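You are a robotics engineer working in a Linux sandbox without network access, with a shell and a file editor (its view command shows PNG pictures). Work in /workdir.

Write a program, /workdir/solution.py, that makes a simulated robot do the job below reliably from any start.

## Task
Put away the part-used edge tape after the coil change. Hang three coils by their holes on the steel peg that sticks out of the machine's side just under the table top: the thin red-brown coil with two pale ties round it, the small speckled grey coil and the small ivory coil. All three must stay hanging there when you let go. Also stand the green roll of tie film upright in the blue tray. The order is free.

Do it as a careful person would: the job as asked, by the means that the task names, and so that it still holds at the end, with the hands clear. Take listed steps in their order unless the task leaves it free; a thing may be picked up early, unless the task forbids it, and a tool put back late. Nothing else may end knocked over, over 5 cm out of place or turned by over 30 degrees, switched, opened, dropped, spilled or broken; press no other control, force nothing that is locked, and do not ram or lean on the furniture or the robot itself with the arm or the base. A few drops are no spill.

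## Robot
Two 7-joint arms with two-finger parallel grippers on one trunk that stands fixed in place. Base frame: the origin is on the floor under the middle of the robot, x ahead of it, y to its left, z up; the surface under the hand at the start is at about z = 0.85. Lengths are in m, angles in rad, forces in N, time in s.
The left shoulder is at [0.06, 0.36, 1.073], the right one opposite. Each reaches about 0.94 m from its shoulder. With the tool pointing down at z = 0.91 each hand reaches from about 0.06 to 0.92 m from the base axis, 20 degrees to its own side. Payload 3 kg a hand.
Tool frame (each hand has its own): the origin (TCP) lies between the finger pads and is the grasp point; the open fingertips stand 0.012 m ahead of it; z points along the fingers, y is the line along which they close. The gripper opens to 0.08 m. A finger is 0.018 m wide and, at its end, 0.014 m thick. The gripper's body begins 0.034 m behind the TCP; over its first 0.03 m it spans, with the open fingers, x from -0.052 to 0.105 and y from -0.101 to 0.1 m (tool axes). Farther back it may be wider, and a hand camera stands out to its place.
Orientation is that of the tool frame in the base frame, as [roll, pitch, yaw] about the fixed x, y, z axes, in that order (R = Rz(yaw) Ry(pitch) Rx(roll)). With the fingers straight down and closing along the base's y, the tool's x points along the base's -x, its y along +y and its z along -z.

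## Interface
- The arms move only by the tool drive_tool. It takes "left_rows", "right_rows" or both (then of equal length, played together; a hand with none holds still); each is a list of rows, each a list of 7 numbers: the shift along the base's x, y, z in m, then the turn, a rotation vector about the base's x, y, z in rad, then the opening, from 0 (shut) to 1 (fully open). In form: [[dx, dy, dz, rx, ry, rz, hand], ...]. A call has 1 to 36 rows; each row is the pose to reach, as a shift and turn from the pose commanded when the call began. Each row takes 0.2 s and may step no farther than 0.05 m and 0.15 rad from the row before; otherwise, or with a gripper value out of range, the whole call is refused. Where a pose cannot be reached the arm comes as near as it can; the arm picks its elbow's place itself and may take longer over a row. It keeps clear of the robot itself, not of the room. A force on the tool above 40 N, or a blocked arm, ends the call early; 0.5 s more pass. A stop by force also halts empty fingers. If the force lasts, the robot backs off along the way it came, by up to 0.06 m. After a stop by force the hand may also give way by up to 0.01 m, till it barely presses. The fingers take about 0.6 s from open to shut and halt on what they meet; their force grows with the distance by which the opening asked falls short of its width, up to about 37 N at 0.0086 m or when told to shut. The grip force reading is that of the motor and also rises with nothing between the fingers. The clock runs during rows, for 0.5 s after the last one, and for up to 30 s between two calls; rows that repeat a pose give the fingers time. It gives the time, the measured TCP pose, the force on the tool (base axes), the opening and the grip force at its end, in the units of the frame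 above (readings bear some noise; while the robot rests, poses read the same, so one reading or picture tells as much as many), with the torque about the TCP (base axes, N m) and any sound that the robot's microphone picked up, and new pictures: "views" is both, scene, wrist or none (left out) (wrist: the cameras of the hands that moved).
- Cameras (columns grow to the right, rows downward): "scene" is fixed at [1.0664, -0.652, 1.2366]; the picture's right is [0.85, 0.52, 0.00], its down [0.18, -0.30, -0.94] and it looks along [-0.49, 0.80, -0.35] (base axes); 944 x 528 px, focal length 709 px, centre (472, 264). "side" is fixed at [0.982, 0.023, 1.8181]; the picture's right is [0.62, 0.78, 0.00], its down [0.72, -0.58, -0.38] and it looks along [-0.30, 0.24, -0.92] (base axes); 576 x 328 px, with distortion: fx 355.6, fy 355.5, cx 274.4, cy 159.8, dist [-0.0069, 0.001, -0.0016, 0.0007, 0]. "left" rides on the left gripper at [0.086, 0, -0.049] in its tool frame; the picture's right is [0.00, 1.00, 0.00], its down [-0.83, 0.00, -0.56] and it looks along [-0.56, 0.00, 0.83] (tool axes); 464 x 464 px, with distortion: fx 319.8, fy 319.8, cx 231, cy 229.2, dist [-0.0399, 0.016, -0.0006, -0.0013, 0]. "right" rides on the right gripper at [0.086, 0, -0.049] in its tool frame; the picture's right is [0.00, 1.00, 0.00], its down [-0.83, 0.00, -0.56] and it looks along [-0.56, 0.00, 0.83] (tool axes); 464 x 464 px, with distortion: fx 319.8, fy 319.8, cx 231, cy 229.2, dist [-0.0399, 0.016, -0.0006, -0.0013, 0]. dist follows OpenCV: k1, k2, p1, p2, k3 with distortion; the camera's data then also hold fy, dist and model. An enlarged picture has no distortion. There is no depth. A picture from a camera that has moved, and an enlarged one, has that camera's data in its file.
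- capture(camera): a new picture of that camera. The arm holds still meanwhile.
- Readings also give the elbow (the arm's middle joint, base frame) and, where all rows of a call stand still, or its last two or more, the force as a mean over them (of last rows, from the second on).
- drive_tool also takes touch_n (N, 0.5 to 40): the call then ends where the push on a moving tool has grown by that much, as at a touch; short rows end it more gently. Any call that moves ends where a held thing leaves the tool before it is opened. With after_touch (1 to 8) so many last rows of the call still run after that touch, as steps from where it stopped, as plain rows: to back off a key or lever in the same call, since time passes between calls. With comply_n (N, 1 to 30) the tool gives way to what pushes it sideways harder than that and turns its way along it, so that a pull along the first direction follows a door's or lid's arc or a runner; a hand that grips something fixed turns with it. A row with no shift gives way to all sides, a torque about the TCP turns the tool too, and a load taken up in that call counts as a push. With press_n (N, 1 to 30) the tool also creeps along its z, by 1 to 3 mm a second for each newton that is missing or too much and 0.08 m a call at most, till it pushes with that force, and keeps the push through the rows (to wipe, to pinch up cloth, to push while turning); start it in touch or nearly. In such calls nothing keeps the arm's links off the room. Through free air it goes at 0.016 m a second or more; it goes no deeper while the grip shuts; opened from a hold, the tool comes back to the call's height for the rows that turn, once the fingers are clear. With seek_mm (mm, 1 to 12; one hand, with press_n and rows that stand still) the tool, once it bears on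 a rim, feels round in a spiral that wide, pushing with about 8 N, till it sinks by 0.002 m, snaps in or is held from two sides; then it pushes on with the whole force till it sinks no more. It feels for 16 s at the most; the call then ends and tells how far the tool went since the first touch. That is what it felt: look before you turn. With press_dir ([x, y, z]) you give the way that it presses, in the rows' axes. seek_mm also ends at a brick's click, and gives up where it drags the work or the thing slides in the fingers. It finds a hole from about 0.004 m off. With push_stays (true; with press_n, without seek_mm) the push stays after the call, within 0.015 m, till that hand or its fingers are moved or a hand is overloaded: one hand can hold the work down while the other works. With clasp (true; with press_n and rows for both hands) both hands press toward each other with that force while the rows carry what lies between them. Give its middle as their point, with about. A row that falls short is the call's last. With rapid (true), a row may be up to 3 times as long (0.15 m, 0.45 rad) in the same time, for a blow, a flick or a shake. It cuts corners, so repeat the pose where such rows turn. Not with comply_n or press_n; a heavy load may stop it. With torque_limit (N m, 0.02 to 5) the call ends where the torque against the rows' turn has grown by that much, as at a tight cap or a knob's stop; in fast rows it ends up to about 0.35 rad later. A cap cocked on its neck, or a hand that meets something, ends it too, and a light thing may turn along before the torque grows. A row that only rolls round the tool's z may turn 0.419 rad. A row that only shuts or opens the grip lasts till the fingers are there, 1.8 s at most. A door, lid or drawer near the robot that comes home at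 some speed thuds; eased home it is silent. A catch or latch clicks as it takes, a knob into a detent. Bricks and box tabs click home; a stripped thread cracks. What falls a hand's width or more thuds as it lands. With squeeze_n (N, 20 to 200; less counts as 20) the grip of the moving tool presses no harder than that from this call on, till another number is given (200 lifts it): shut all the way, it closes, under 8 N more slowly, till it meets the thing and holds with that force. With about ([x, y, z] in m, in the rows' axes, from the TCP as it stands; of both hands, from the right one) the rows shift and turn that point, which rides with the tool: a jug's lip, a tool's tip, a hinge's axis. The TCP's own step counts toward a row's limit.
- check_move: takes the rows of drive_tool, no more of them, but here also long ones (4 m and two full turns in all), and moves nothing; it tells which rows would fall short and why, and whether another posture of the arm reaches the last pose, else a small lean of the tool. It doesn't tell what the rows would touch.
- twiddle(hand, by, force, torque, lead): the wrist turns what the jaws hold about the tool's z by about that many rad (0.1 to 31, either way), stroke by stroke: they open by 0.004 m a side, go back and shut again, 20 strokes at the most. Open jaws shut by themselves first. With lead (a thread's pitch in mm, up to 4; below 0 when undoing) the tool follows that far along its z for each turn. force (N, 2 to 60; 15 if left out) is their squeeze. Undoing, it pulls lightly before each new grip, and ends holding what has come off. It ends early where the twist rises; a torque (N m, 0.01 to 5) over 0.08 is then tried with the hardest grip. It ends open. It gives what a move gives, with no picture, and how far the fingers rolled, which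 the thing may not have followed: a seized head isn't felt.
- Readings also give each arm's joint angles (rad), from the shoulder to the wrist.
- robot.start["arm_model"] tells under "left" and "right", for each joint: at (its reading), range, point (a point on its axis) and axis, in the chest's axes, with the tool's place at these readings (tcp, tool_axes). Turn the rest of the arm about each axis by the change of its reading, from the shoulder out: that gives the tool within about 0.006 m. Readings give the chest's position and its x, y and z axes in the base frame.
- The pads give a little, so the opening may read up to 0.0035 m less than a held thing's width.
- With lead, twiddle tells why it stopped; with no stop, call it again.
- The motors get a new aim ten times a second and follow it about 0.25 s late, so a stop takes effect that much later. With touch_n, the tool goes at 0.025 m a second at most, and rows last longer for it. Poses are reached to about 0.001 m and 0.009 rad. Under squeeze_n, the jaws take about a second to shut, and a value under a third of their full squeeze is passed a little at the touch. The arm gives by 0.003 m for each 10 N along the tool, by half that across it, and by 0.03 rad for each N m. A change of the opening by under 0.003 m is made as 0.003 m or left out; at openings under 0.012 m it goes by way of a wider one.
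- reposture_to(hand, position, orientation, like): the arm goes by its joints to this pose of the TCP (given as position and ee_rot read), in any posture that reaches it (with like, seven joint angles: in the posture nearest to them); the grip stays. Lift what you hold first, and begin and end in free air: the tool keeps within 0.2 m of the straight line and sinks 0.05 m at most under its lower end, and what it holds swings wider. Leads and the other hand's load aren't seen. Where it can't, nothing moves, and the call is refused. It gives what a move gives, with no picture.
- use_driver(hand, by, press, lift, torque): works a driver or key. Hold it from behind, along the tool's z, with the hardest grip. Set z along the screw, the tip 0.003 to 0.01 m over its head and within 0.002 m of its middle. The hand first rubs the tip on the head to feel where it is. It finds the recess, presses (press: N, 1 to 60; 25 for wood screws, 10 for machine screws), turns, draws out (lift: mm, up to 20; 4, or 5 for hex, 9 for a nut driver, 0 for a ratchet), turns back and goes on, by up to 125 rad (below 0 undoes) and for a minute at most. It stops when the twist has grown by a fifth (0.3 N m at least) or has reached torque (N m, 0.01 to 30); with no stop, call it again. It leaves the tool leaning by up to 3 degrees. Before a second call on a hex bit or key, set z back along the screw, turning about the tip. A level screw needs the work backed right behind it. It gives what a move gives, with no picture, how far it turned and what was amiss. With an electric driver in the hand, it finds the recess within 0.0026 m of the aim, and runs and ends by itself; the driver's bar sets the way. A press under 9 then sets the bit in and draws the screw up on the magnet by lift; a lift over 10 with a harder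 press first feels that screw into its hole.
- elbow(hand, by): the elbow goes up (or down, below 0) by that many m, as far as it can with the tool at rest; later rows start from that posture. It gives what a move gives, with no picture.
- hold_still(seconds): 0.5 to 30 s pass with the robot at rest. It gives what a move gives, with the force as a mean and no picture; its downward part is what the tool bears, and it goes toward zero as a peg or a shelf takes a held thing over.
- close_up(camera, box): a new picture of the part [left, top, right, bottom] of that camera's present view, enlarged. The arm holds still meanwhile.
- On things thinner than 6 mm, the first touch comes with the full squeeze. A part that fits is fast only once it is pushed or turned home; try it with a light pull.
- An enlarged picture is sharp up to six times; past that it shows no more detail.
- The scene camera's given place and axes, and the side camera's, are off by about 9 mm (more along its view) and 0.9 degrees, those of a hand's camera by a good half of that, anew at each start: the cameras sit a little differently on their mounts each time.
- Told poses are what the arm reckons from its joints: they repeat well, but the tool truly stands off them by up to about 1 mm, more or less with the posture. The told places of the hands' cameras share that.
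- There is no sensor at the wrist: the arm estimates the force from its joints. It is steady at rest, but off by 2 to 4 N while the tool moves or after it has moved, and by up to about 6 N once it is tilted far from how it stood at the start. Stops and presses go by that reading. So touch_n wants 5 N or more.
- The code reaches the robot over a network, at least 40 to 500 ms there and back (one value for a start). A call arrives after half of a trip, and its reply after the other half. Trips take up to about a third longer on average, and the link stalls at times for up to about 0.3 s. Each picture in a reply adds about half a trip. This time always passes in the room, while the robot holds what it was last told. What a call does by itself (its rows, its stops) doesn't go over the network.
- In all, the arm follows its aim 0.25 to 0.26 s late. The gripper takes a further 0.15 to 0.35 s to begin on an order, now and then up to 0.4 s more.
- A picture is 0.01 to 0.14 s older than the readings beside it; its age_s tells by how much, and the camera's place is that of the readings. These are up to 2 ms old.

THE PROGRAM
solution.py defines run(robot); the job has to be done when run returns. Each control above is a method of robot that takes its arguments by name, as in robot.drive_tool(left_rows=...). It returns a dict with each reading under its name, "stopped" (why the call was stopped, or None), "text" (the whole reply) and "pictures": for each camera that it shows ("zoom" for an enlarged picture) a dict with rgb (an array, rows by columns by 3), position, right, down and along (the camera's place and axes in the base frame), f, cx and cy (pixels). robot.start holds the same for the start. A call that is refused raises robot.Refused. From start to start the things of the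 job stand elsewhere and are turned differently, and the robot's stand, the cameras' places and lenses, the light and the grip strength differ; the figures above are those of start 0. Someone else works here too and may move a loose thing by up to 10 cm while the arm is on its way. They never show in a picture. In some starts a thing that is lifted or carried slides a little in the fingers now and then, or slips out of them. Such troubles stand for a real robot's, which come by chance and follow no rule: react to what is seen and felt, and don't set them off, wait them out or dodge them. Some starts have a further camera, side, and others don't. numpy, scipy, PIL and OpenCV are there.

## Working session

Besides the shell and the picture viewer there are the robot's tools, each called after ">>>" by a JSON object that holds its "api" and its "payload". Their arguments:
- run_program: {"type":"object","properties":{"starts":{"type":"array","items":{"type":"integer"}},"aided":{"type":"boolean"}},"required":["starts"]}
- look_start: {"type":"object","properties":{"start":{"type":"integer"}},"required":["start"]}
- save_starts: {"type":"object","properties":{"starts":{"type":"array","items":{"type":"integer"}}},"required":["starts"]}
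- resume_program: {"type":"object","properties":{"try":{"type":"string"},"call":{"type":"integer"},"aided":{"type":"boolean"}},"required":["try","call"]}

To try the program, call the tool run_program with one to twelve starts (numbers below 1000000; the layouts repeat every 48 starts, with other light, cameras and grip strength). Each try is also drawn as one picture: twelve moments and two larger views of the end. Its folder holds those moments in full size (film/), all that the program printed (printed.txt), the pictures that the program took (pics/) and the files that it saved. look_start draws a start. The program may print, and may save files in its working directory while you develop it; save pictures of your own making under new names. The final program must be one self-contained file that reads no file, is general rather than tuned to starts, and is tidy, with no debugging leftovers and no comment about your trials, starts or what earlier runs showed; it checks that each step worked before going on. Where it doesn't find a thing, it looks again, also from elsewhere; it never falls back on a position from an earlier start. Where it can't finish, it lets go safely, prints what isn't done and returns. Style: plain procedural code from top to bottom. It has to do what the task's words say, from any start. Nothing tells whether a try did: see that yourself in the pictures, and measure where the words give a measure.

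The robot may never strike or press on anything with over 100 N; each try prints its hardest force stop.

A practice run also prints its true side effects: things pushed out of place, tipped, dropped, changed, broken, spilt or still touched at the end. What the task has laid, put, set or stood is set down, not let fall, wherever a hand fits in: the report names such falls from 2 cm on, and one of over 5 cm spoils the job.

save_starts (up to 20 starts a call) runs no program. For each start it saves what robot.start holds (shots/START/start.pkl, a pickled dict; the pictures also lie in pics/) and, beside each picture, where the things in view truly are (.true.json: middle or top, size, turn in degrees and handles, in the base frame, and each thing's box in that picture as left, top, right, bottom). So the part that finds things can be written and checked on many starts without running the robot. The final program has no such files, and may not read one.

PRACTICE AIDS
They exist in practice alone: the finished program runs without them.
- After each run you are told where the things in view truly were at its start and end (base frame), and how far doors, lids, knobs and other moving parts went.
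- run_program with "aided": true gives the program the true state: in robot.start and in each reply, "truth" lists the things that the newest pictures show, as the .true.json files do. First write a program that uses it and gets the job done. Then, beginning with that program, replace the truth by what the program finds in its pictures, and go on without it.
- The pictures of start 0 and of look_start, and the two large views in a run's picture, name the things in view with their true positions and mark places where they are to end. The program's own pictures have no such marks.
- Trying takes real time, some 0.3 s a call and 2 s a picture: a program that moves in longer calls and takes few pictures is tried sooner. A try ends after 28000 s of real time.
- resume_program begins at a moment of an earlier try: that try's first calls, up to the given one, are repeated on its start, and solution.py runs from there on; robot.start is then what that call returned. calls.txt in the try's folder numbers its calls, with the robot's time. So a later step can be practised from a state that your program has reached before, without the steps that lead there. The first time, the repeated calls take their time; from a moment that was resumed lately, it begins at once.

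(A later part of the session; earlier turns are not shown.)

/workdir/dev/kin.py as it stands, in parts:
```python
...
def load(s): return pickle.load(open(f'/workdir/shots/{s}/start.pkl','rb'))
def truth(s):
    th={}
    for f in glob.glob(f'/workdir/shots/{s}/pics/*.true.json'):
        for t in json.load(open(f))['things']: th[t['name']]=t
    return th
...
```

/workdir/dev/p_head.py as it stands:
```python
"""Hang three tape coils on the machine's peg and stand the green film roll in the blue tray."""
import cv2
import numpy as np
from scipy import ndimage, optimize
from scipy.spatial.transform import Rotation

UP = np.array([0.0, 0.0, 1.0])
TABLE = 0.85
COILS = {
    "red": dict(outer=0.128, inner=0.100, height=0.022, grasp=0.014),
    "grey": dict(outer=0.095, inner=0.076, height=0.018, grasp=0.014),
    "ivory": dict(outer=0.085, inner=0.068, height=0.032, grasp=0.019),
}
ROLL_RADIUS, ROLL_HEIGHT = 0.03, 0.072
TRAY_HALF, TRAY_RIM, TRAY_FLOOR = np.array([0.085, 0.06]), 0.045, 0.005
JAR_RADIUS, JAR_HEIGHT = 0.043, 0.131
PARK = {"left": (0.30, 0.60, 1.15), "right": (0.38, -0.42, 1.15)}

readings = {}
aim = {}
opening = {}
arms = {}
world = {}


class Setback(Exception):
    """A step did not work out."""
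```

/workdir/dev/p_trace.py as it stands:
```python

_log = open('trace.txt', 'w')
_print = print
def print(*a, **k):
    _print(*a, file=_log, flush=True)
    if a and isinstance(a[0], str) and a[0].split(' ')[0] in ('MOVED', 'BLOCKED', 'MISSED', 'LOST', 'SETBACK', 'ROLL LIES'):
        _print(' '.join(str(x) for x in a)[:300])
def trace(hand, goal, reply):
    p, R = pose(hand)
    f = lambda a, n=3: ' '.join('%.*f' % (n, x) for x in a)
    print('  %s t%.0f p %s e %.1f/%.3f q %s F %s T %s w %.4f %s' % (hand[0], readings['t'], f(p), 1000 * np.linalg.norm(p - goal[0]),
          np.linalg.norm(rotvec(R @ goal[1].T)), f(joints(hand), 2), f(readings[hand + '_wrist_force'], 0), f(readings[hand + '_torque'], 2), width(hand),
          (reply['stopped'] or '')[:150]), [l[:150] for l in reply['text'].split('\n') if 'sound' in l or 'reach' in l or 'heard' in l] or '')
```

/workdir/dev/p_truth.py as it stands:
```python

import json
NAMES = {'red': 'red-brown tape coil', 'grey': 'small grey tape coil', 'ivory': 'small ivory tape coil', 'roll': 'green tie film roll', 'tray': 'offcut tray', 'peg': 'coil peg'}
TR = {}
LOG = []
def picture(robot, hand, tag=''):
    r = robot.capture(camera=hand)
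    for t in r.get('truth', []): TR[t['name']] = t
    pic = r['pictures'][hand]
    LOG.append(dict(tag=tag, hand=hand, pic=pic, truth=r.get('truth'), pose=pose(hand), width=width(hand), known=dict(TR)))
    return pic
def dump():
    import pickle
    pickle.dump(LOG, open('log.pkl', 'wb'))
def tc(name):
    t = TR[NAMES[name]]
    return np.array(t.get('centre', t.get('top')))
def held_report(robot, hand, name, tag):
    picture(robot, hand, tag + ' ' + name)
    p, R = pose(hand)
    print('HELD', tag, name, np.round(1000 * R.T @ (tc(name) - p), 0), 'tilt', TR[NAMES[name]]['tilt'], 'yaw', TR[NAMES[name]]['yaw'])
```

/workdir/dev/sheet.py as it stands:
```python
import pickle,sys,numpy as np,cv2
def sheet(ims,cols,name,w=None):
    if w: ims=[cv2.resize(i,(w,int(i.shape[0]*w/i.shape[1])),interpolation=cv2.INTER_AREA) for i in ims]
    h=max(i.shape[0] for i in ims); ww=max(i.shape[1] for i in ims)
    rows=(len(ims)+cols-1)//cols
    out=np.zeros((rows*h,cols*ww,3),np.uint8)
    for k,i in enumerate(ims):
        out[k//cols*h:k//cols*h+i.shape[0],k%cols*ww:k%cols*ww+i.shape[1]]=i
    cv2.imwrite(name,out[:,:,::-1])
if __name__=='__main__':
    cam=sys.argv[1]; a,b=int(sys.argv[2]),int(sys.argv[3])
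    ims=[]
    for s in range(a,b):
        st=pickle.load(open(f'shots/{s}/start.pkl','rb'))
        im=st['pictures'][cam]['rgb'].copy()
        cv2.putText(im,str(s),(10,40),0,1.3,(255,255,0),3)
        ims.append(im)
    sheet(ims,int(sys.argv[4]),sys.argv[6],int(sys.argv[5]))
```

```bash
cd /workdir && for s in 0 2 4 5 6 8 9 10 11 12 13; do echo == $s; grep '^HELD\|^THREAD' runs/009_start$s/trace.txt | grep -v 'down' | sed 's/HELD //; s/yaw.*//; s/  */ /g; s/stop above \(.\{6\}\).*/\1/; s/True/T/g; s/False/F/g' | tr '\n' '|' ; echo; done
```

```text
== 0
gripped red [ -1. -112. 3.] tilt 0 |top red [ -1. -112. 4.] tilt 1 |pre red [ -2. -112. 3.] tilt 85 |THREAD [T, T, T, F] 0.0040|gripped grey [ 5. -85. 5.] tilt 0 |top grey [ 5. -85. 5.] tilt 0 |pre grey [ 4. -85. 5.] tilt 85 |THREAD [T, T, T, F] -0.003|gripped ivory [-3. 75. 4.] tilt 0 |staged ivory [-2. 75. 4.] tilt 0 |gripped ivory [ 3. -75. 3.] tilt 0 |top ivory [ 2. -75. 3.] tilt 0 |pre ivory [ 2. -75. 3.] tilt 85 |THREAD [T, T, T, F] 0.0003|
== 2
gripped red [ 1. -113. 3.] tilt 0 |top red [ 7. -112. 4.] tilt 1 |pre red [ 6. -112. 5.] tilt 85 |THREAD [T, T, T, F] -0.005|gripped grey [ -1. -85. 5.] tilt 0 |top grey [ 0. -84. 6.] tilt 0 |pre grey [ 1. -85. 6.] tilt 85 |THREAD [T, T, T, F] -0.001|gripped ivory [-4. 75. 4.] tilt 0 |staged ivory [-4. 75. 4.] tilt 0 |gripped ivory [ 3. -75. 3.] tilt 0 |top ivory [ 3. -75. 4.] tilt 0 |pre ivory [ 4. -75. 4.] tilt 85 |THREAD [T, T, T, F] -0.001|gripped roll [-5. -0. 20.] tilt 0 |over roll [-5. 0. 20.] tilt 0 |
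== 4
gripped red [ 0. -113. 3.] tilt 0 |top red [ -4. -113. 5.] tilt 2 |pre red [ -6. -113. 4.] tilt 82 |THREAD [T, T, T, F] 0.0081|gripped grey [ -3. -84. 5.] tilt 0 |top grey [ -3. -84. 5.] tilt 0 |pre grey [ -2. -84. 12.] tilt 86 |THREAD [T, T, T, F] 0.0062|gripped ivory [ 1. 74. 4.] tilt 0 |gripped ivory [-0. 74. 4.] tilt 0 |gripped ivory [ 0. 74. 3.] tilt 0 |staged ivory [-0. 75. 2.] tilt 0 |gripped ivory [ -3. -75. 3.] tilt 0 |top ivory [ -4. -75. 4.] tilt 0 |pre ivory [ -4. -75. 3.] tilt 85 |THREAD [T, T, T, F] 0.0055|gripped roll [-5. -0. 20.] tilt 0 |over roll [-5. 1. 21.] tilt 0 |
== 5
gripped grey [ 6. -84. 5.] tilt 0 |top grey [ 6. -84. 5.] tilt 0 |pre grey [ 6. -84. 5.] tilt 85 |THREAD [T, T, T, F] -0.004|gripped red [ -0. -111. 4.] tilt 0 |top red [ 2. -112. 5.] tilt 2 |pre red [ 3. -112. 4.] tilt 86 |THREAD [T, T, T, F] -0.001|gripped ivory [ 0. 75. 3.] tilt 0 |staged ivory [ 0. 75. 4.] tilt 0 |gripped ivory [ 3. -75. 3.] tilt 0 |top ivory [ 3. -75. 3.] tilt 0 |pre ivory [ 4. -75. 2.] tilt 85 |THREAD [T, T, T, F] -0.001|
== 6
gripped red [ 0. -112. 3.] tilt 0 |top red [ 2. -112. 5.] tilt 1 |pre red [ 1. -112. 4.] tilt 85 |THREAD [T, T, T, F] 0.0006|gripped grey [ -2. -85. 5.] tilt 0 |top grey [ -2. -84. 5.] tilt 0 |pre grey [ -2. -85. 5.] tilt 85 |THREAD [T, T, T, F] 0.0029|gripped ivory [-0. 75. 3.] tilt 0 |staged ivory [-0. 76. 3.] tilt 0 |gripped ivory [ -3. -75. 3.] tilt 0 |top ivory [ -3. -75. 3.] tilt 0 |pre ivory [ -4. -75. 3.] tilt 85 |THREAD [T, T, T, F] 0.0051|gripped roll [-15. 0. 15.] tilt 0 |over roll [-15. -0. 16.] tilt 0 |gripped roll [ 0. 0. 21.] tilt 0 |over roll [ 0. 1. 22.] tilt 0 |
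== 8
gripped red [ 1. -112. 3.] tilt 0 |top red [ 10. -111. 5.] tilt 3 |pre red [ 8. -112. 2.] tilt 87 |THREAD [T, T, T, F] -0.005|gripped grey [ -2. -85. 5.] tilt 0 |top grey [ -3. -84. 5.] tilt 0 |pre grey [ -4. -85. 5.] tilt 85 |THREAD [T, T, T, F] 0.0039|gripped ivory [ 0. 76. 3.] tilt 0 |staged ivory [ 0. 76. 3.] tilt 0 |gripped ivory [ -1. -75. 3.] tilt 0 |top ivory [ -3. -74. 3.] tilt 0 |pre ivory [ -3. -75. 2.] tilt 85 |THREAD [T, T, T, F] 0.0040|gripped roll [-14. 1. 15.] tilt 0 |over roll [-15. 1. 15.] tilt 0 |gripped roll [ 1. -1. 21.] tilt 0 |over roll [ 0. -0. 21.] tilt 0 |
== 9
gripped grey [ 0. 83. 5.] tilt 0 |staged grey [-0. 83. 4.] tilt 0 |gripped grey [ 3. -85. 5.] tilt 0 |top grey [ 2. -85. 6.] tilt 0 |pre grey [ 2. -85. 5.] tilt 85 |THREAD [T, T, T, F] -0.002|gripped red [ -1. -113. 3.] tilt 0 |top red [ -10. -112. 6.] tilt 4 |pre red [ -12. -112. 3.] tilt 81 |THREAD [T, T, T, F] 0.0094|gripped ivory [-5. 75. 4.] tilt 0 |staged ivory [-3. 75. 4.] tilt 0 |gripped ivory [ 3. -75. 3.] tilt 0 |top ivory [ 3. -76. 4.] tilt 0 |pre ivory [ 3. -75. 3.] tilt 85 |THREAD [T, T, T, F] -0.001|gripped roll [-9. -0. 19.] tilt 0 |over roll [-9. 0. 19.] tilt 0 |
== 10
gripped red [ 1. -114. 4.] tilt 0 |top red [ 2. -113. 5.] tilt 0 |pre red [ 8. -112. 12.] tilt 84 |THREAD [T, T, T, F] -0.006|gripped grey [ -0. -85. 5.] tilt 0 |top grey [ 1. -85. 6.] tilt 0 |pre grey [ 1. -85. 6.] tilt 85 |THREAD [T, T, T, F] -0.000|gripped ivory [ 2. 75. 3.] tilt 0 |gripped ivory [ 1. 74. 3.] tilt 0 |staged ivory [ 1. 75. 3.] tilt 0 |gripped ivory [ 0. -75. 3.] tilt 0 |top ivory [ 1. -75. 4.] tilt 0 |pre ivory [ 1. -74. 4.] tilt 85 |THREAD [T, T, T, F] -0.000|gripped roll [-9. 0. 20.] tilt 0 |over roll [-9. 0. 19.] tilt 0 |
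== 11
gripped red [ 9. -113. 3.] tilt 0 |top red [ 10. -113. 4.] tilt 0 |pre red [ 9. -112. 4.] tilt 85 |THREAD [T, T, T, F] -0.007|gripped grey [ 4. -85. 5.] tilt 0 |top grey [ 4. -85. 5.] tilt 0 |pre grey [ 3. -85. 5.] tilt 85 |THREAD [T, T, T, F] -0.003|gripped ivory [ 4. 74. 3.] tilt 0 |staged ivory [ 4. 75. 9.] tilt 0 |gripped ivory [ -2. -75. 3.] tilt 0 |top ivory [ -3. -76. 3.] tilt 0 |pre ivory [ -3. -75. 3.] tilt 85 |THREAD [T, T, T, F] 0.0042|gripped roll [-17. 0. 12.] tilt 0 |
== 12
gripped grey [ -4. -85. 5.] tilt 0 |top grey [ -3. -85. 5.] tilt 0 |pre grey [ -6. -84. 5.] tilt 85 |THREAD [T, T, T, F] 0.0062|gripped red [ 2. -113. 3.] tilt 0 |top red [ 11. -110. 26.] tilt 12 |pre red [ -4. -112. 6.] tilt 66 |THREAD [T, F, T, F] 0.0083|gripped ivory [-0. 76. 3.] tilt 0 |staged ivory [-2. 75. 8.] tilt 1 |gripped ivory [ -1. -75. 4.] tilt 0 |top ivory [ -0. -75. 4.] tilt 0 |pre ivory [ -0. -76. 5.] tilt 85 |THREAD [T, T, T, F] 0.0007|gripped roll [-9. -1. 19.] tilt 0 |
== 13
gripped red [ 1. -113. 3.] tilt 0 |top red [ 5. -113. 8.] tilt 1 |pre red [ 9. -112. 12.] tilt 85 |THREAD [T, T, T, F] -0.008|gripped grey [ -3. -85. 5.] tilt 0 |top grey [ -3. -85. 4.] tilt 0 |pre grey [ -6. -84. 9.] tilt 85 |THREAD [T, T, T, F] 0.0067|gripped ivory [-1. 75. 3.] tilt 0 |staged ivory [-1. 74. 3.] tilt 0 |gripped ivory [ -2. -75. 3.] tilt 0 |top ivory [ -3. -75. 3.] tilt 0 |pre ivory [ -5. -75. 5.] tilt 89 |THREAD [T, T, T, F] 0.0069|gripped roll [-15. 1. 80.] tilt 0 |gripped roll [-12. 1. 81.] tilt 0 |gripped roll [-11. -3. 55.] tilt 0 |gripped roll [-24. 1. 87.] tilt 0 |gripped roll [-26. 2. 86.] tilt 0 |gripped roll [-25. 2. 85.] tilt 0 |
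```

```bash
cd /workdir && grep -v '^right_\|^left_\|^chest\|joints allow' runs/009_start13/trace.txt | grep -A12 'ROLL GRASP' | head -42 | cut -c1-330; echo; grep -v '^right_\|^left_\|^chest\|joints allow' runs/009_start0/trace.txt | tail -8 | cut -c1-200;  grep -v '^right_\|^left_\|^chest\|joints allow' runs/009_start5/trace.txt | tail -3 | cut -c1-200
```

```text
ROLL GRASP 35.0 -2.220446049250313e-16 -0.006424206479876959
  l t272 p 0.869 0.428 1.078 e 0.5/0.004 q -0.09 0.57 0.01 1.46 -0.01 0.50 -3.13 F -0 -0 2 T 0.22 0.02 0.12 w 0.0797  
  l t275 p 0.921 0.432 0.965 e 0.3/0.004 q -0.10 0.90 0.02 1.19 -0.04 0.44 -3.12 F 1 0 1 T 0.06 -0.03 0.32 w 0.0797  
  l t278 p 0.927 0.432 0.960 e 63.0/0.013 q -0.09 0.94 0.02 1.13 -0.05 0.46 -3.11 F 0 1 -0 T 0.25 0.14 0.11 w 0.0797 stopped in row 6 (left hand): the force on the tool changed by as much as was asked; the commanded pose now lies on the row's line, as far along as th 
  l t281 p 0.928 0.432 0.961 e 0.4/0.003 q -0.10 0.94 0.02 1.14 -0.05 0.46 -3.11 F 1 2 -1 T 0.14 0.12 0.07 w 0.0000  
HELD gripped roll [-15.   1.  80.] tilt 0 yaw 91.0
  l t283 p 0.946 0.434 0.978 e 0.5/0.004 q -0.10 1.02 0.03 0.95 -0.04 0.56 -3.12 F -0 -1 -0 T 0.12 0.21 -0.05 w 0.0000  
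LOST roll 25.1
{'name': 'green tie film roll', 'centre': [0.961, 0.435, 0.886], 'size': [0.061, 0.058, 0.072], 'yaw': 91.0, 'tilt': 0, 'foot_top_z': [0.85, 0.922]}
  l t290 p 0.946 0.434 0.977 e 0.2/0.004 q -0.10 1.02 0.04 0.95 -0.04 0.56 -3.13 F -1 -0 -1 T 0.06 0.00 -0.03 w 0.0794  
SETBACK lost
  l t292 p 0.906 0.431 1.070 e 0.5/0.004 q -0.12 0.72 0.06 1.23 -0.06 0.58 -3.12 F 1 -1 0 T 0.24 0.08 0.14 w 0.0794  
ROLL GRASP 35.0 -2.220446049250313e-16 -0.006424206479876959
  l t296 p 0.869 0.427 1.079 e 0.6/0.005 q -0.09 0.57 0.01 1.46 -0.01 0.49 -3.14 F 2 1 2 T 0.09 0.15 0.11 w 0.0794  
  l t298 p 0.921 0.432 0.964 e 0.3/0.004 q -0.10 0.90 0.03 1.19 -0.04 0.43 -3.13 F -2 -1 1 T -0.02 -0.01 0.03 w 0.0794  
  l t301 p 0.925 0.431 0.961 e 64.5/0.010 q -0.10 0.93 0.02 1.16 -0.04 0.44 -3.12 F 2 0 4 T 0.22 0.46 0.00 w 0.0794 stopped in row 5 (left hand): the force on the tool changed by as much as was asked; the commanded pose now lies on the row's line, as far along as th 
  l t305 p 0.924 0.432 0.960 e 1.6/0.004 q -0.10 0.93 0.03 1.16 -0.04 0.44 -3.12 F 2 0 3 T 0.18 0.29 -0.17 w 0.0000  
HELD gripped roll [-12.   1.  81.] tilt 0 yaw 91.0
  l t307 p 0.945 0.434 0.976 e 1.3/0.010 q -0.11 1.02 0.04 0.95 -0.04 0.56 -3.12 F -2 -0 0 T -0.01 -0.25 0.01 w 0.0000  
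LOST roll ce: 26.6
{'name': 'green tie film roll', 'centre': [0.961, 0.435, 0.886], 'size': [0.061, 0.058, 0.072], 'yaw': 91.0, 'tilt': 0, 'foot_top_z': [0.85, 0.922]}
  l t314 p 0.945 0.434 0.976 e 1.6/0.010 q -0.11 1.02 0.04 0.96 -0.04 0.56 -3.12 F -1 -0 -1 T 0.01 -0.24 0.06 w 0.0794  
SETBACK lost
  l t316 p 0.905 0.431 1.069 e 1.9/0.010 q -0.13 0.72 0.06 1.24 -0.05 0.58 -3.11 F 0 -0 1 T 0.32 0.14 -0.11 w 0.0794  
ROLL GRASP 35.0 -2.220446049250313e-16 -0.006424206479876959
  l t320 p 0.870 0.428 1.078 e 0.7/0.004 q -0.10 0.57 0.02 1.46 -0.02 0.50 -3.13 F 1 -1 2 T 0.16 0.23 0.20 w 0.0794  
  l t323 p 0.920 0.432 0.964 e 0.5/0.003 q -0.08 0.90 0.00 1.19 -0.00 0.44 -3.14 F -0 -0 1 T 0.01 -0.08 0.15 w 0.0794  
  l t327 p 0.940 0.433 0.937 e 36.5/0.008 q -0.09 1.04 0.01 1.01 -0.01 0.49 -3.13 F 0 1 2 T 0.12 0.12 -0.18 w 0.0794 stopped in row 9 (left hand): the force on the tool changed by as much as was asked; the commanded pose now lies on the row's line, as far along as th 
  l t330 p 0.940 0.433 0.937 e 0.7/0.012 q -0.09 1.04 0.01 1.02 -0.02 0.47 -3.14 F -1 -2 2 T 0.33 0.04 0.15 w 0.0000  
HELD gripped roll [-11.  -3.  55.] tilt 0 yaw 89.0
  l t333 p 0.946 0.434 0.977 e 0.6/0.007 q -0.10 1.02 0.02 0.95 -0.02 0.56 -3.14 F -1 -0 -2 T 0.06 -0.10 0.07 w 0.0000  
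LOST roll ft_grip_force: 26.1
{'name': 'green tie film roll', 'centre': [0.963, 0.438, 0.886], 'size': [0.061, 0.058, 0.072], 'yaw': 89.0, 'tilt': 0, 'foot_top_z': [0.85, 0.922]}
  l t340 p 0.946 0.434 0.977 e 0.6/0.007 q -0.10 1.02 0.02 0.95 -0.02 0.56 -3.14 F -1 -1 -2 T 0.08 -0.10 0.09 w 0.0799  
SETBACK lost
  l t342 p 0.906 0.431 1.071 e 0.8/0.008 q -0.11 0.72 0.04 1.23 -0.03 0.57 -3.13 F -0 -1 -1 T 0.32 -0.16 0.23 w 0.0799  
ROLL GRASP 45.0 -0.20000000000000018 -0.008953493436133837
  l t346 p 0.851 0.451 1.060 e 0.4/0.007 q -0.41 0.55 0.35 1.67 0.13 0.19 -3.55 F 2 -2 0 T 0.34 0.11 0.28 w 0.0799  
  l t349 p 0.914 0.443 0.967 e 10.2/0.020 q -0.37 0.90 0.36 1.34 -0.21 0.18 -3.33 F -1 -2 13 T 0.64 0.41 0.23 w 0.0799  
  l t351 p 0.919 0.441 0.965 e 73.1/0.009 q -0.36 0.92 0.35 1.31 -0.22 0.19 -3.32 F 1 -1 1 T 0.23 0.28 -0.04 w 0.0799 stopped in row 5 (left hand): the force on the tool changed by as much as was asked; the commanded pose now lies on the row's line, as far along as th 
  l t355 p 0.918 0.442 0.965 e 0.6/0.003 q -0.36 0.92 0.35 1.31 -0.22 0.19 -3.32 F 1 -1 1 T 0.25 0.26 -0.05 w 0.0000  
HELD gripped roll [-24.   1.  87.] tilt 0 yaw 89.0

  r t212 p 0.380 -0.420 1.150 e 0.3/0.008 q -0.18 -0.76 0.00 2.55 0.00 1.35 -0.18 F -1 -1 1 T 0.36 -0.15 -0.11 w 0.0796  
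  l t215 p 0.600 0.421 1.200 e 1.0/0.002 q -0.14 -0.07 0.03 1.81 0.00 1.39 -0.12 F -1 0 -2 T 0.23 0.07 0.07 w 0.0468  
  l t217 p 0.600 0.420 1.200 e 0.3/0.002 q -0.14 -0.06 0.03 1.81 0.00 1.39 -0.11 F -1 1 -2 T 0.15 0.03 0.04 w 0.0796  
ROLL GRASP 25.0 -2.220446049250313e-16 0.026043345748924127
  l t223 p 0.847 0.479 1.092 e 0.6/0.002 q -0.20 0.57 0.07 1.35 -0.04 0.79 -3.12 F -1 0 0 T 0.36 -0.07 0.26 w 0.0796  
  l t225 p 0.883 0.485 0.971 e 0.8/0.004 q -0.18 0.82 0.04 1.23 -0.04 0.65 -3.13 F -2 1 -1 T 0.17 -0.17 -0.01 w 0.0796  
MOVED roll
  l t227 p 0.846 0.479 1.092 e 0.4/0.004 q -0.20 0.56 0.07 1.35 -0.04 0.79 -3.12 F 0 -1 -1 T 0.17 0.10 0.13 w 0.0796  
  l t215 p 0.600 0.419 1.200 e 1.1/0.008 q -0.14 -0.06 0.03 1.80 -0.01 1.40 -0.11 F -2 2 2 T -0.24 -0.15 0.02 w 0.0466  
  l t216 p 0.600 0.420 1.200 e 0.6/0.003 q -0.14 -0.06 0.03 1.81 0.00 1.40 -0.11 F -1 2 -1 T -0.17 -0.17 0.02 w 0.0796  
ROLL GRASP 0.0 0.19999999999999973 0.02701011889480287
```

View /workdir/runs/009_start13/film.png

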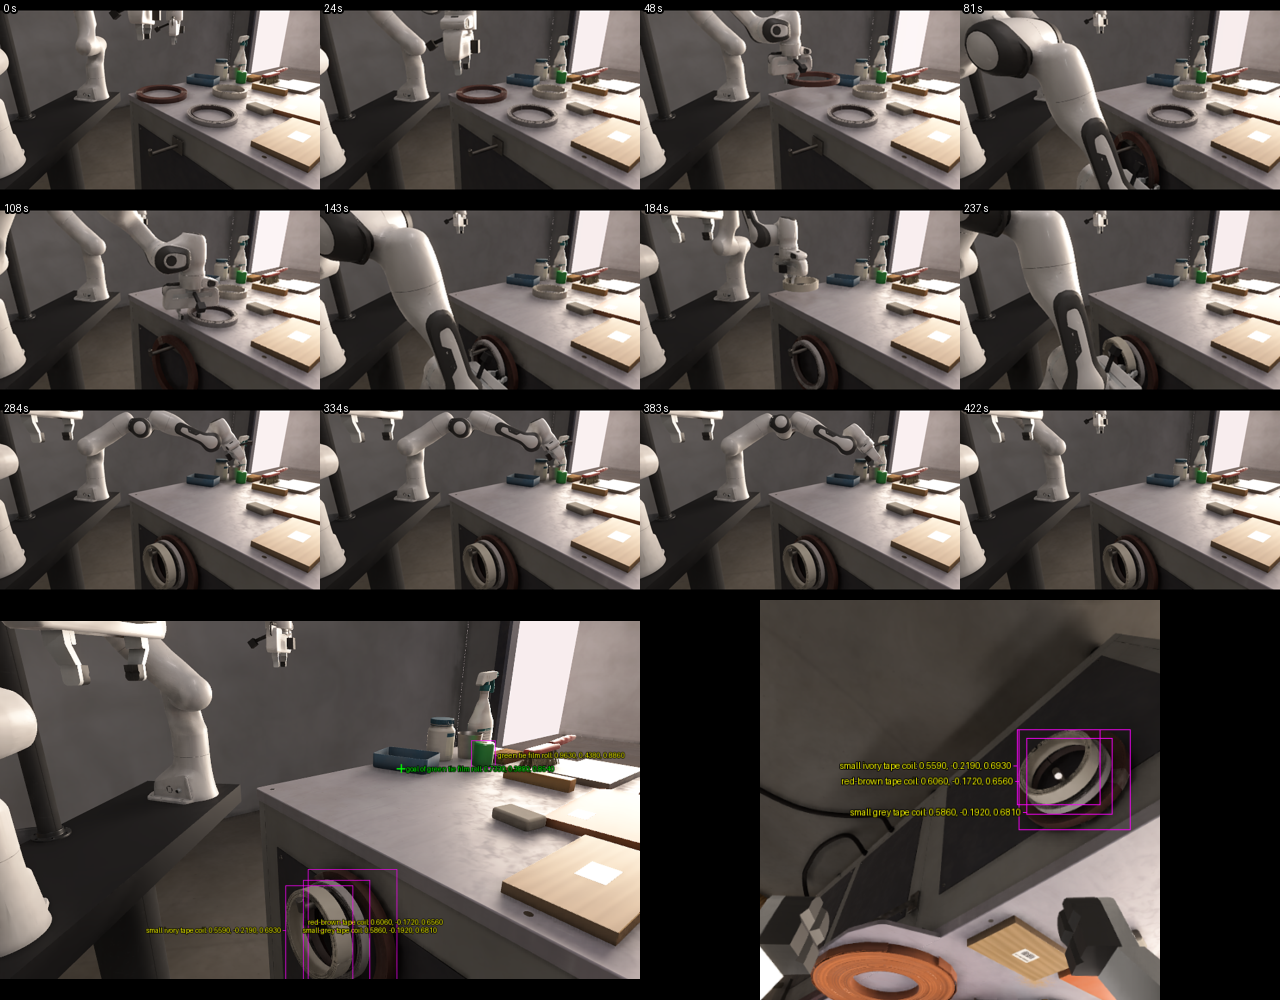

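```bash
cd /workdir && cat > dev/study3.py <<'EOF'
import sys; sys.path.insert(0,'dev')
from kin import *
u=np.array([1,1,0])/2**.5; v=np.array([-1,1,0])/2**.5
D={}
rows=[]
for s in range(36):
    th=truth(s)
    if 'coil peg' not in th: print(s,'no peg'); continue
    P=np.array(th['coil peg']['top'])
    for n,t in th.items():
        c=np.array(t.get('centre',t.get('top')))
        D.setdefault(n,[]).append([(c-P)@u,(c-P)@v,c[2],t.get('yaw',0)]+list(t.get('size',[0,0,0]))[:3])
    r=np.array(th['green tie film roll']['centre']); jar=P+.693*u+.31*v
    d=(r-[.06,.36,0])[:2]; o=d/np.linalg.norm(d); n=np.array([-o[1],o[0]])
    rows.append((s,np.linalg.norm(d),(jar-r)[:2]@o,(jar-r)[:2]@n))
for n,a in D.items():
    try:
        a=np.array(a); print('%-34s n=%2d'%(n,len(a)),'u %.3f..%.3f v %.3f..%.3f z %.3f yaw %.0f..%.0f'%(a[:,0].min(),a[:,0].max(),a[:,1].min(),a[:,1].max(),a[0,2],a[:,3].min(),a[:,3].max()),a[0,4:])
    except Exception as e: print(n,e)
print(' | '.join('%d: %.2f jar %.2f %.2f'%r for r in sorted(rows,key=lambda r:-r[1])))
EOF
python dev/study3.py; ls runs/009_start13/pics | tail -50 | grep png | tr '\n' ' '
```

```text
red-brown tape coil                n=36 u 0.163..0.210 v 0.176..0.305 z 0.861 yaw -152..146 [0.256 0.256 0.022]
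coil peg                           n=36 u 0.000..0.000 v 0.000..0.000 z 0.757 yaw -45..-45 [0.014 0.11 ]
small grey tape coil               n=36 u 0.144..0.223 v -0.124..0.006 z 0.859 yaw -170..149 [0.19  0.19  0.018]
small ivory tape coil              n=36 u 0.425..0.496 v 0.015..0.095 z 0.866 yaw -139..172 [0.17  0.17  0.032]
green tie film roll                n=36 u 0.493..0.720 v -0.041..0.359 z 0.886 yaw -168..171 [0.061 0.058 0.072]
offcut tray                        n=36 u 0.413..0.561 v 0.216..0.350 z 0.854 yaw -152..154 [0.164 0.114]
hard felt pad                      n=12 u 0.373..0.373 v -0.131..-0.129 z 0.862 yaw -55..-55 [0.085 0.055 0.025]
part label                         n=13 u 0.243..0.243 v -0.320..-0.320 z 0.868 yaw -135..-135 [0.06 0.04 0.  ]
oak drawer panel                   n=12 u 0.243..0.243 v -0.320..-0.320 z 0.859 yaw -135..-135 [0.26  0.14  0.018]
blue offcut tray                   n=31 u 0.413..0.542 v 0.216..0.350 z 0.872 yaw -152..154 [0.17  0.12  0.045]
tape offcut                        n=32 u 0.397..0.562 v 0.177..0.387 z 0.854 yaw -152..154 [0.094 0.022 0.001]
lid                                n=15 u 0.692..0.694 v 0.310..0.311 z 0.974 yaw 135..135 [0.072 0.071 0.015]
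glue pellet jar                    n=12 u 0.692..0.694 v 0.310..0.311 z 0.914 yaw 135..135 [0.084 0.084 0.128]
steel measuring cup                n= 2 u 0.783..0.783 v 0.270..0.270 z 0.890 yaw -135..-135 [0.078 0.076 0.08 ]
wooden rubbing block               n= 1 u 0.663..0.663 v -0.020..-0.020 z 0.866 yaw -45..-45 [0.17  0.032 0.032]
shelf label                        n= 1 u 0.471..0.471 v -0.204..-0.204 z 0.868 yaw -132..-132 [0.05  0.034 0.   ]
17: 0.92 jar -0.12 0.27 | 32: 0.92 jar -0.11 0.13 | 14: 0.91 jar -0.15 0.25 | 13: 0.90 jar -0.11 0.08 | 22: 0.90 jar -0.16 0.32 | 34: 0.89 jar -0.00 0.22 | 6: 0.89 jar -0.05 0.14 | 25: 0.89 jar -0.05 0.24 | 31: 0.88 jar -0.15 0.32 | 12: 0.88 jar -0.07 0.27 | 19: 0.87 jar -0.16 0.11 | 3: 0.87 jar -0.06 0.09 | 21: 0.87 jar -0.06 0.11 | 26: 0.87 jar -0.06 0.12 | 1: 0.87 jar -0.08 0.10 | 8: 0.87 jar -0.03 0.11 | 0: 0.86 jar -0.04 0.17 | 11: 0.86 jar -0.06 0.09 | 15: 0.86 jar -0.08 0.26 | 33: 0.85 jar -0.02 0.11 | 4: 0.85 jar -0.05 0.19 | 9: 0.85 jar 0.01 0.13 | 10: 0.84 jar -0.03 0.13 | 30: 0.84 jar -0.09 0.17 | 24: 0.84 jar 0.02 0.12 | 2: 0.83 jar -0.04 0.18 | 35: 0.83 jar -0.11 0.08 | 7: 0.82 jar 0.09 0.06 | 20: 0.82 jar -0.13 0.22 | 29: 0.79 jar 0.11 0.01 | 5: 0.78 jar 0.08 0.08 | 27: 0.78 jar -0.06 0.10 | 18: 0.76 jar 0.02 0.10 | 28: 0.73 jar 0.00 0.11 | 16: 0.69 jar 0.11 0.02 | 23: 0.66 jar 0.12 0.18
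196_scene.png 198_left.png 200_left.png 203_left.png 205_left.png 206_scene.png 208_side.png 211_left.png 212_scene.png 214_left.png 216_left.png 219_left.png 221_left.png 222_scene.png 224_side.png 227_left.png 228_scene.png 230_left.png 232_left.png 235_left.png 237_left.png 238_scene.png 240_side.png 243_left.png 244_scene.png 
```

```bash
cd /workdir && python - <<'EOF'
import pickle,cv2,sys
sys.path.insert(0,'dev')
from sheet import sheet
ims=[]
for s,tags in ((13,['far','hover roll','low roll']),(0,['far','hover roll','low roll']),(11,['low roll','lost roll','after roll']),(12,['low roll','gripped roll','after roll'])):
    L=pickle.load(open(f'runs/009_start{s}/log.pkl','rb'))
    for t in tags:
        e=[e for e in L if e['tag']==t][0]
        im=e['pic']['rgb'].copy(); cv2.putText(im,f'{s} {t}',(5,20),0,0.6,(255,255,0),2); ims.append(im)
sheet(ims,3,'viz/a.png',w=420)
EOF
```

```text
(no output)
```

View /workdir/viz/a.png

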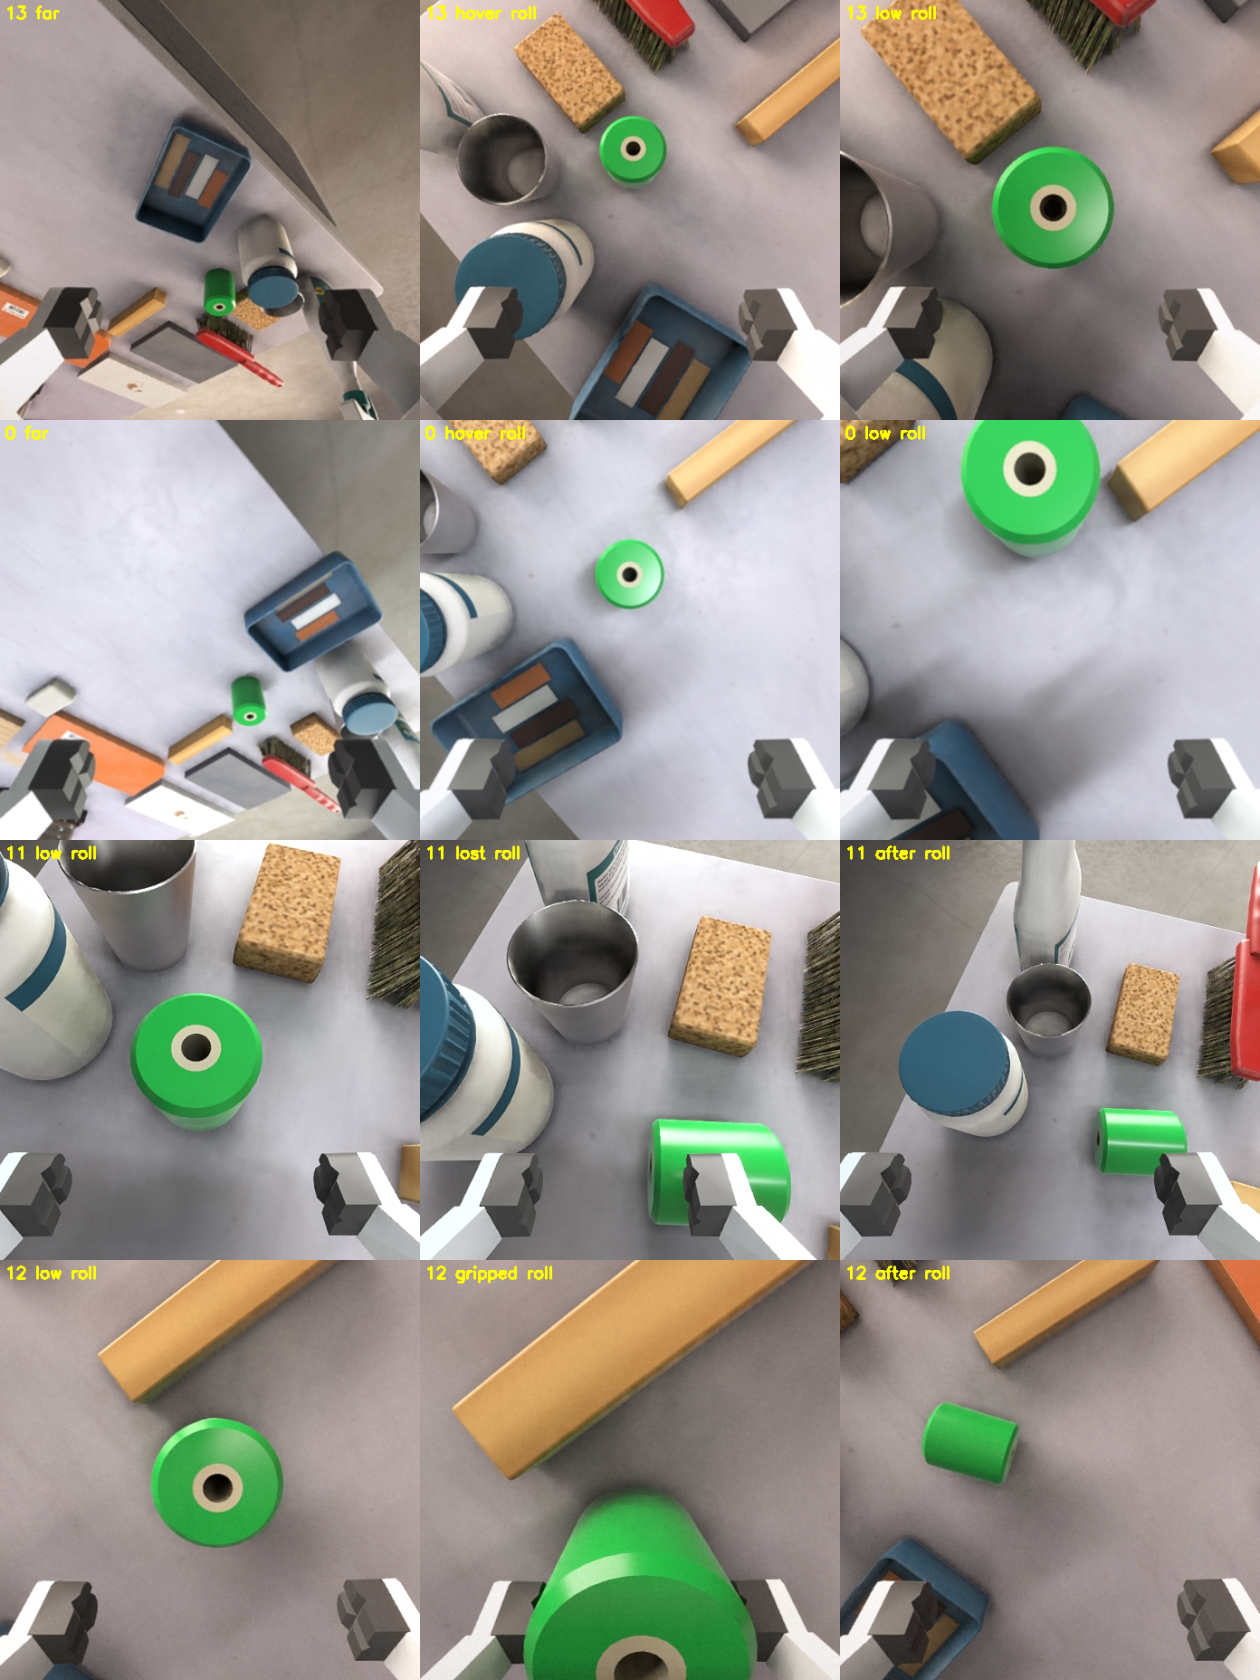

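```bash
cd /workdir && cat > dev/logs.py <<'EOF'
import pickle,cv2,sys,glob
sys.path.insert(0,'/workdir/dev')
from sheet import sheet
def log(run): return pickle.load(open(f'/workdir/runs/{run}/log.pkl','rb'))
def show(items,cols,w,out='/workdir/viz/a.png'):
    ims=[]
    for run,tags in items:
        L=log(run)
        for t in tags:
            for e in [e for e in L if e['tag']==t][:(3 if t=='peg' else 2 if t=='survey' else 1)]:
                im=e['pic']['rgb'].copy(); cv2.putText(im,f'{run[4:]} {t}',(5,20),0,0.6,(255,255,0),2); ims.append(im)
    sheet(ims,cols,out,w=w)
EOF
python - <<'EOF'
import sys; sys.path.insert(0,'dev')
from logs import *
show([('009_start12',['low red','top red','pre red','down red','low grey','top grey','pre grey','down grey','low ivory','top ivory','pre ivory','down ivory','front red','above red','front ivory','above ivory'])],4,380)
EOF
```

```text
(no output)
```

View /workdir/viz/a.png

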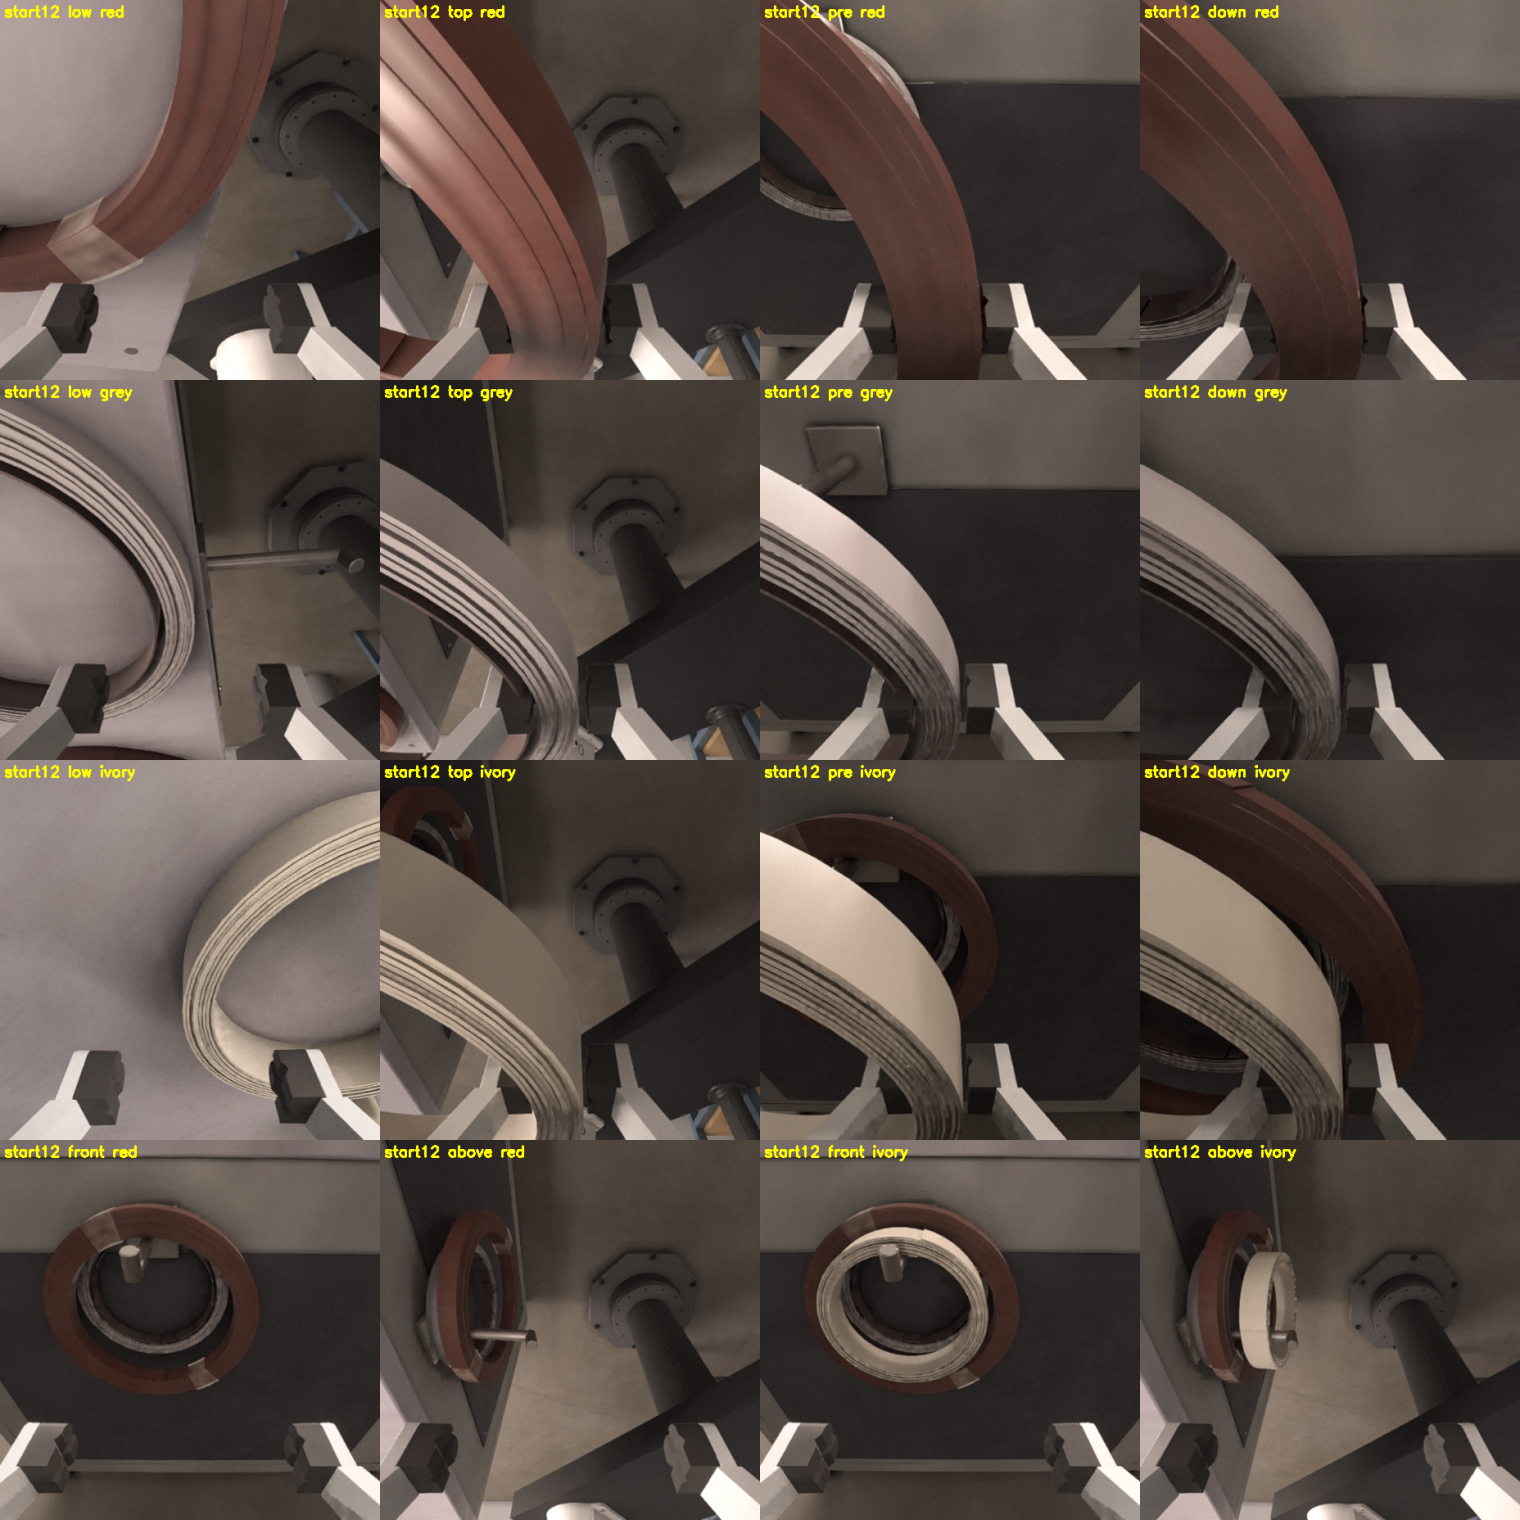

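```bash
cd /workdir && grep -B3 -A1 'HELD top red\|HELD pre red' runs/009_start12/trace.txt | cut -c1-170; for s in 3 4 10 11 12; do grep -h grip_force runs/009_start$s/trace.txt | tr '\n' ' '; echo; done; sed -i "s/T %s w %.4f %s' % (hand\[0\]/T %s w %.4f g%.0f %s' % (hand[0]/; s/2), width(hand),$/2), width(hand), readings[hand + '_grip_force'],/" dev/p_trace.py; cat dev/p_trace.py | tail -4; cat dev/p_head.py dev/p_motion.py dev/p_trace.py dev/p_truth.py dev/p_job0.py > solution.py
```

```text
HELD gripped red [   2. -113.    3.] tilt 0 yaw -135.0
  r t114 p 0.511 0.195 0.950 e 0.8/0.007 q 0.88 0.64 0.01 1.46 -0.00 1.05 -1.57 F 0 0 -7 T -0.50 0.36 -0.03 w 0.0293  
  r t118 p 0.457 -0.109 1.000 e 1.0/0.003 q 0.65 -0.14 -0.09 2.43 -0.01 0.85 -1.78 F 0 1 -7 T -0.48 0.54 0.10 w 0.0315  
HELD top red [  11. -110.   26.] tilt 12 yaw -146.0
  r t126 p 0.449 -0.097 0.751 e 0.5/0.024 q 0.27 0.72 -0.06 2.32 1.76 1.36 -0.85 F -2 1 -1 T -0.21 -0.52 -0.16 w 0.0281  
  r t132 p 0.524 -0.132 0.703 e 0.2/0.002 q -0.02 0.94 0.20 2.32 2.48 1.47 -0.20 F -2 -0 2 T -0.83 -0.10 -0.15 w 0.0293  
  r t133 p 0.524 -0.132 0.703 e 0.2/0.001 q -0.02 0.94 0.20 2.32 2.48 1.47 -0.20 F -2 -0 2 T -0.82 -0.09 -0.17 w 0.0293  
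HELD pre red [  -4. -112.    6.] tilt 66 yaw -49.0
  r t136 p 0.556 -0.101 0.699 e 0.7/0.002 q 0.01 0.98 0.24 2.20 2.52 1.39 -0.18 F -2 -0 1 T -0.94 -0.22 -0.11 w 0.0293  
right_grip_force: 29.2 right_grip_force: 27.6 
right_grip_force: 0.0 right_grip_force: 0.0 
right_grip_force: 0.1 
right_grip_force: 0.1 
right_grip_force: 0.1 
    f = lambda a, n=3: ' '.join('%.*f' % (n, x) for x in a)
    print('  %s t%.0f p %s e %.1f/%.3f q %s F %s T %s w %.4f g%.0f %s' % (hand[0], readings['t'], f(p), 1000 * np.linalg.norm(p - goal[0]),
          np.linalg.norm(rotvec(R @ goal[1].T)), f(joints(hand), 2), f(readings[hand + '_wrist_force'], 0), f(readings[hand + '_torque'], 2), width(hand), readings[hand + '_grip_force'],
          (reply['stopped'] or '')[:150]), [l[:150] for l in reply['text'].split('\n') if 'sound' in l or 'reach' in l or 'heard' in l] or '')
```

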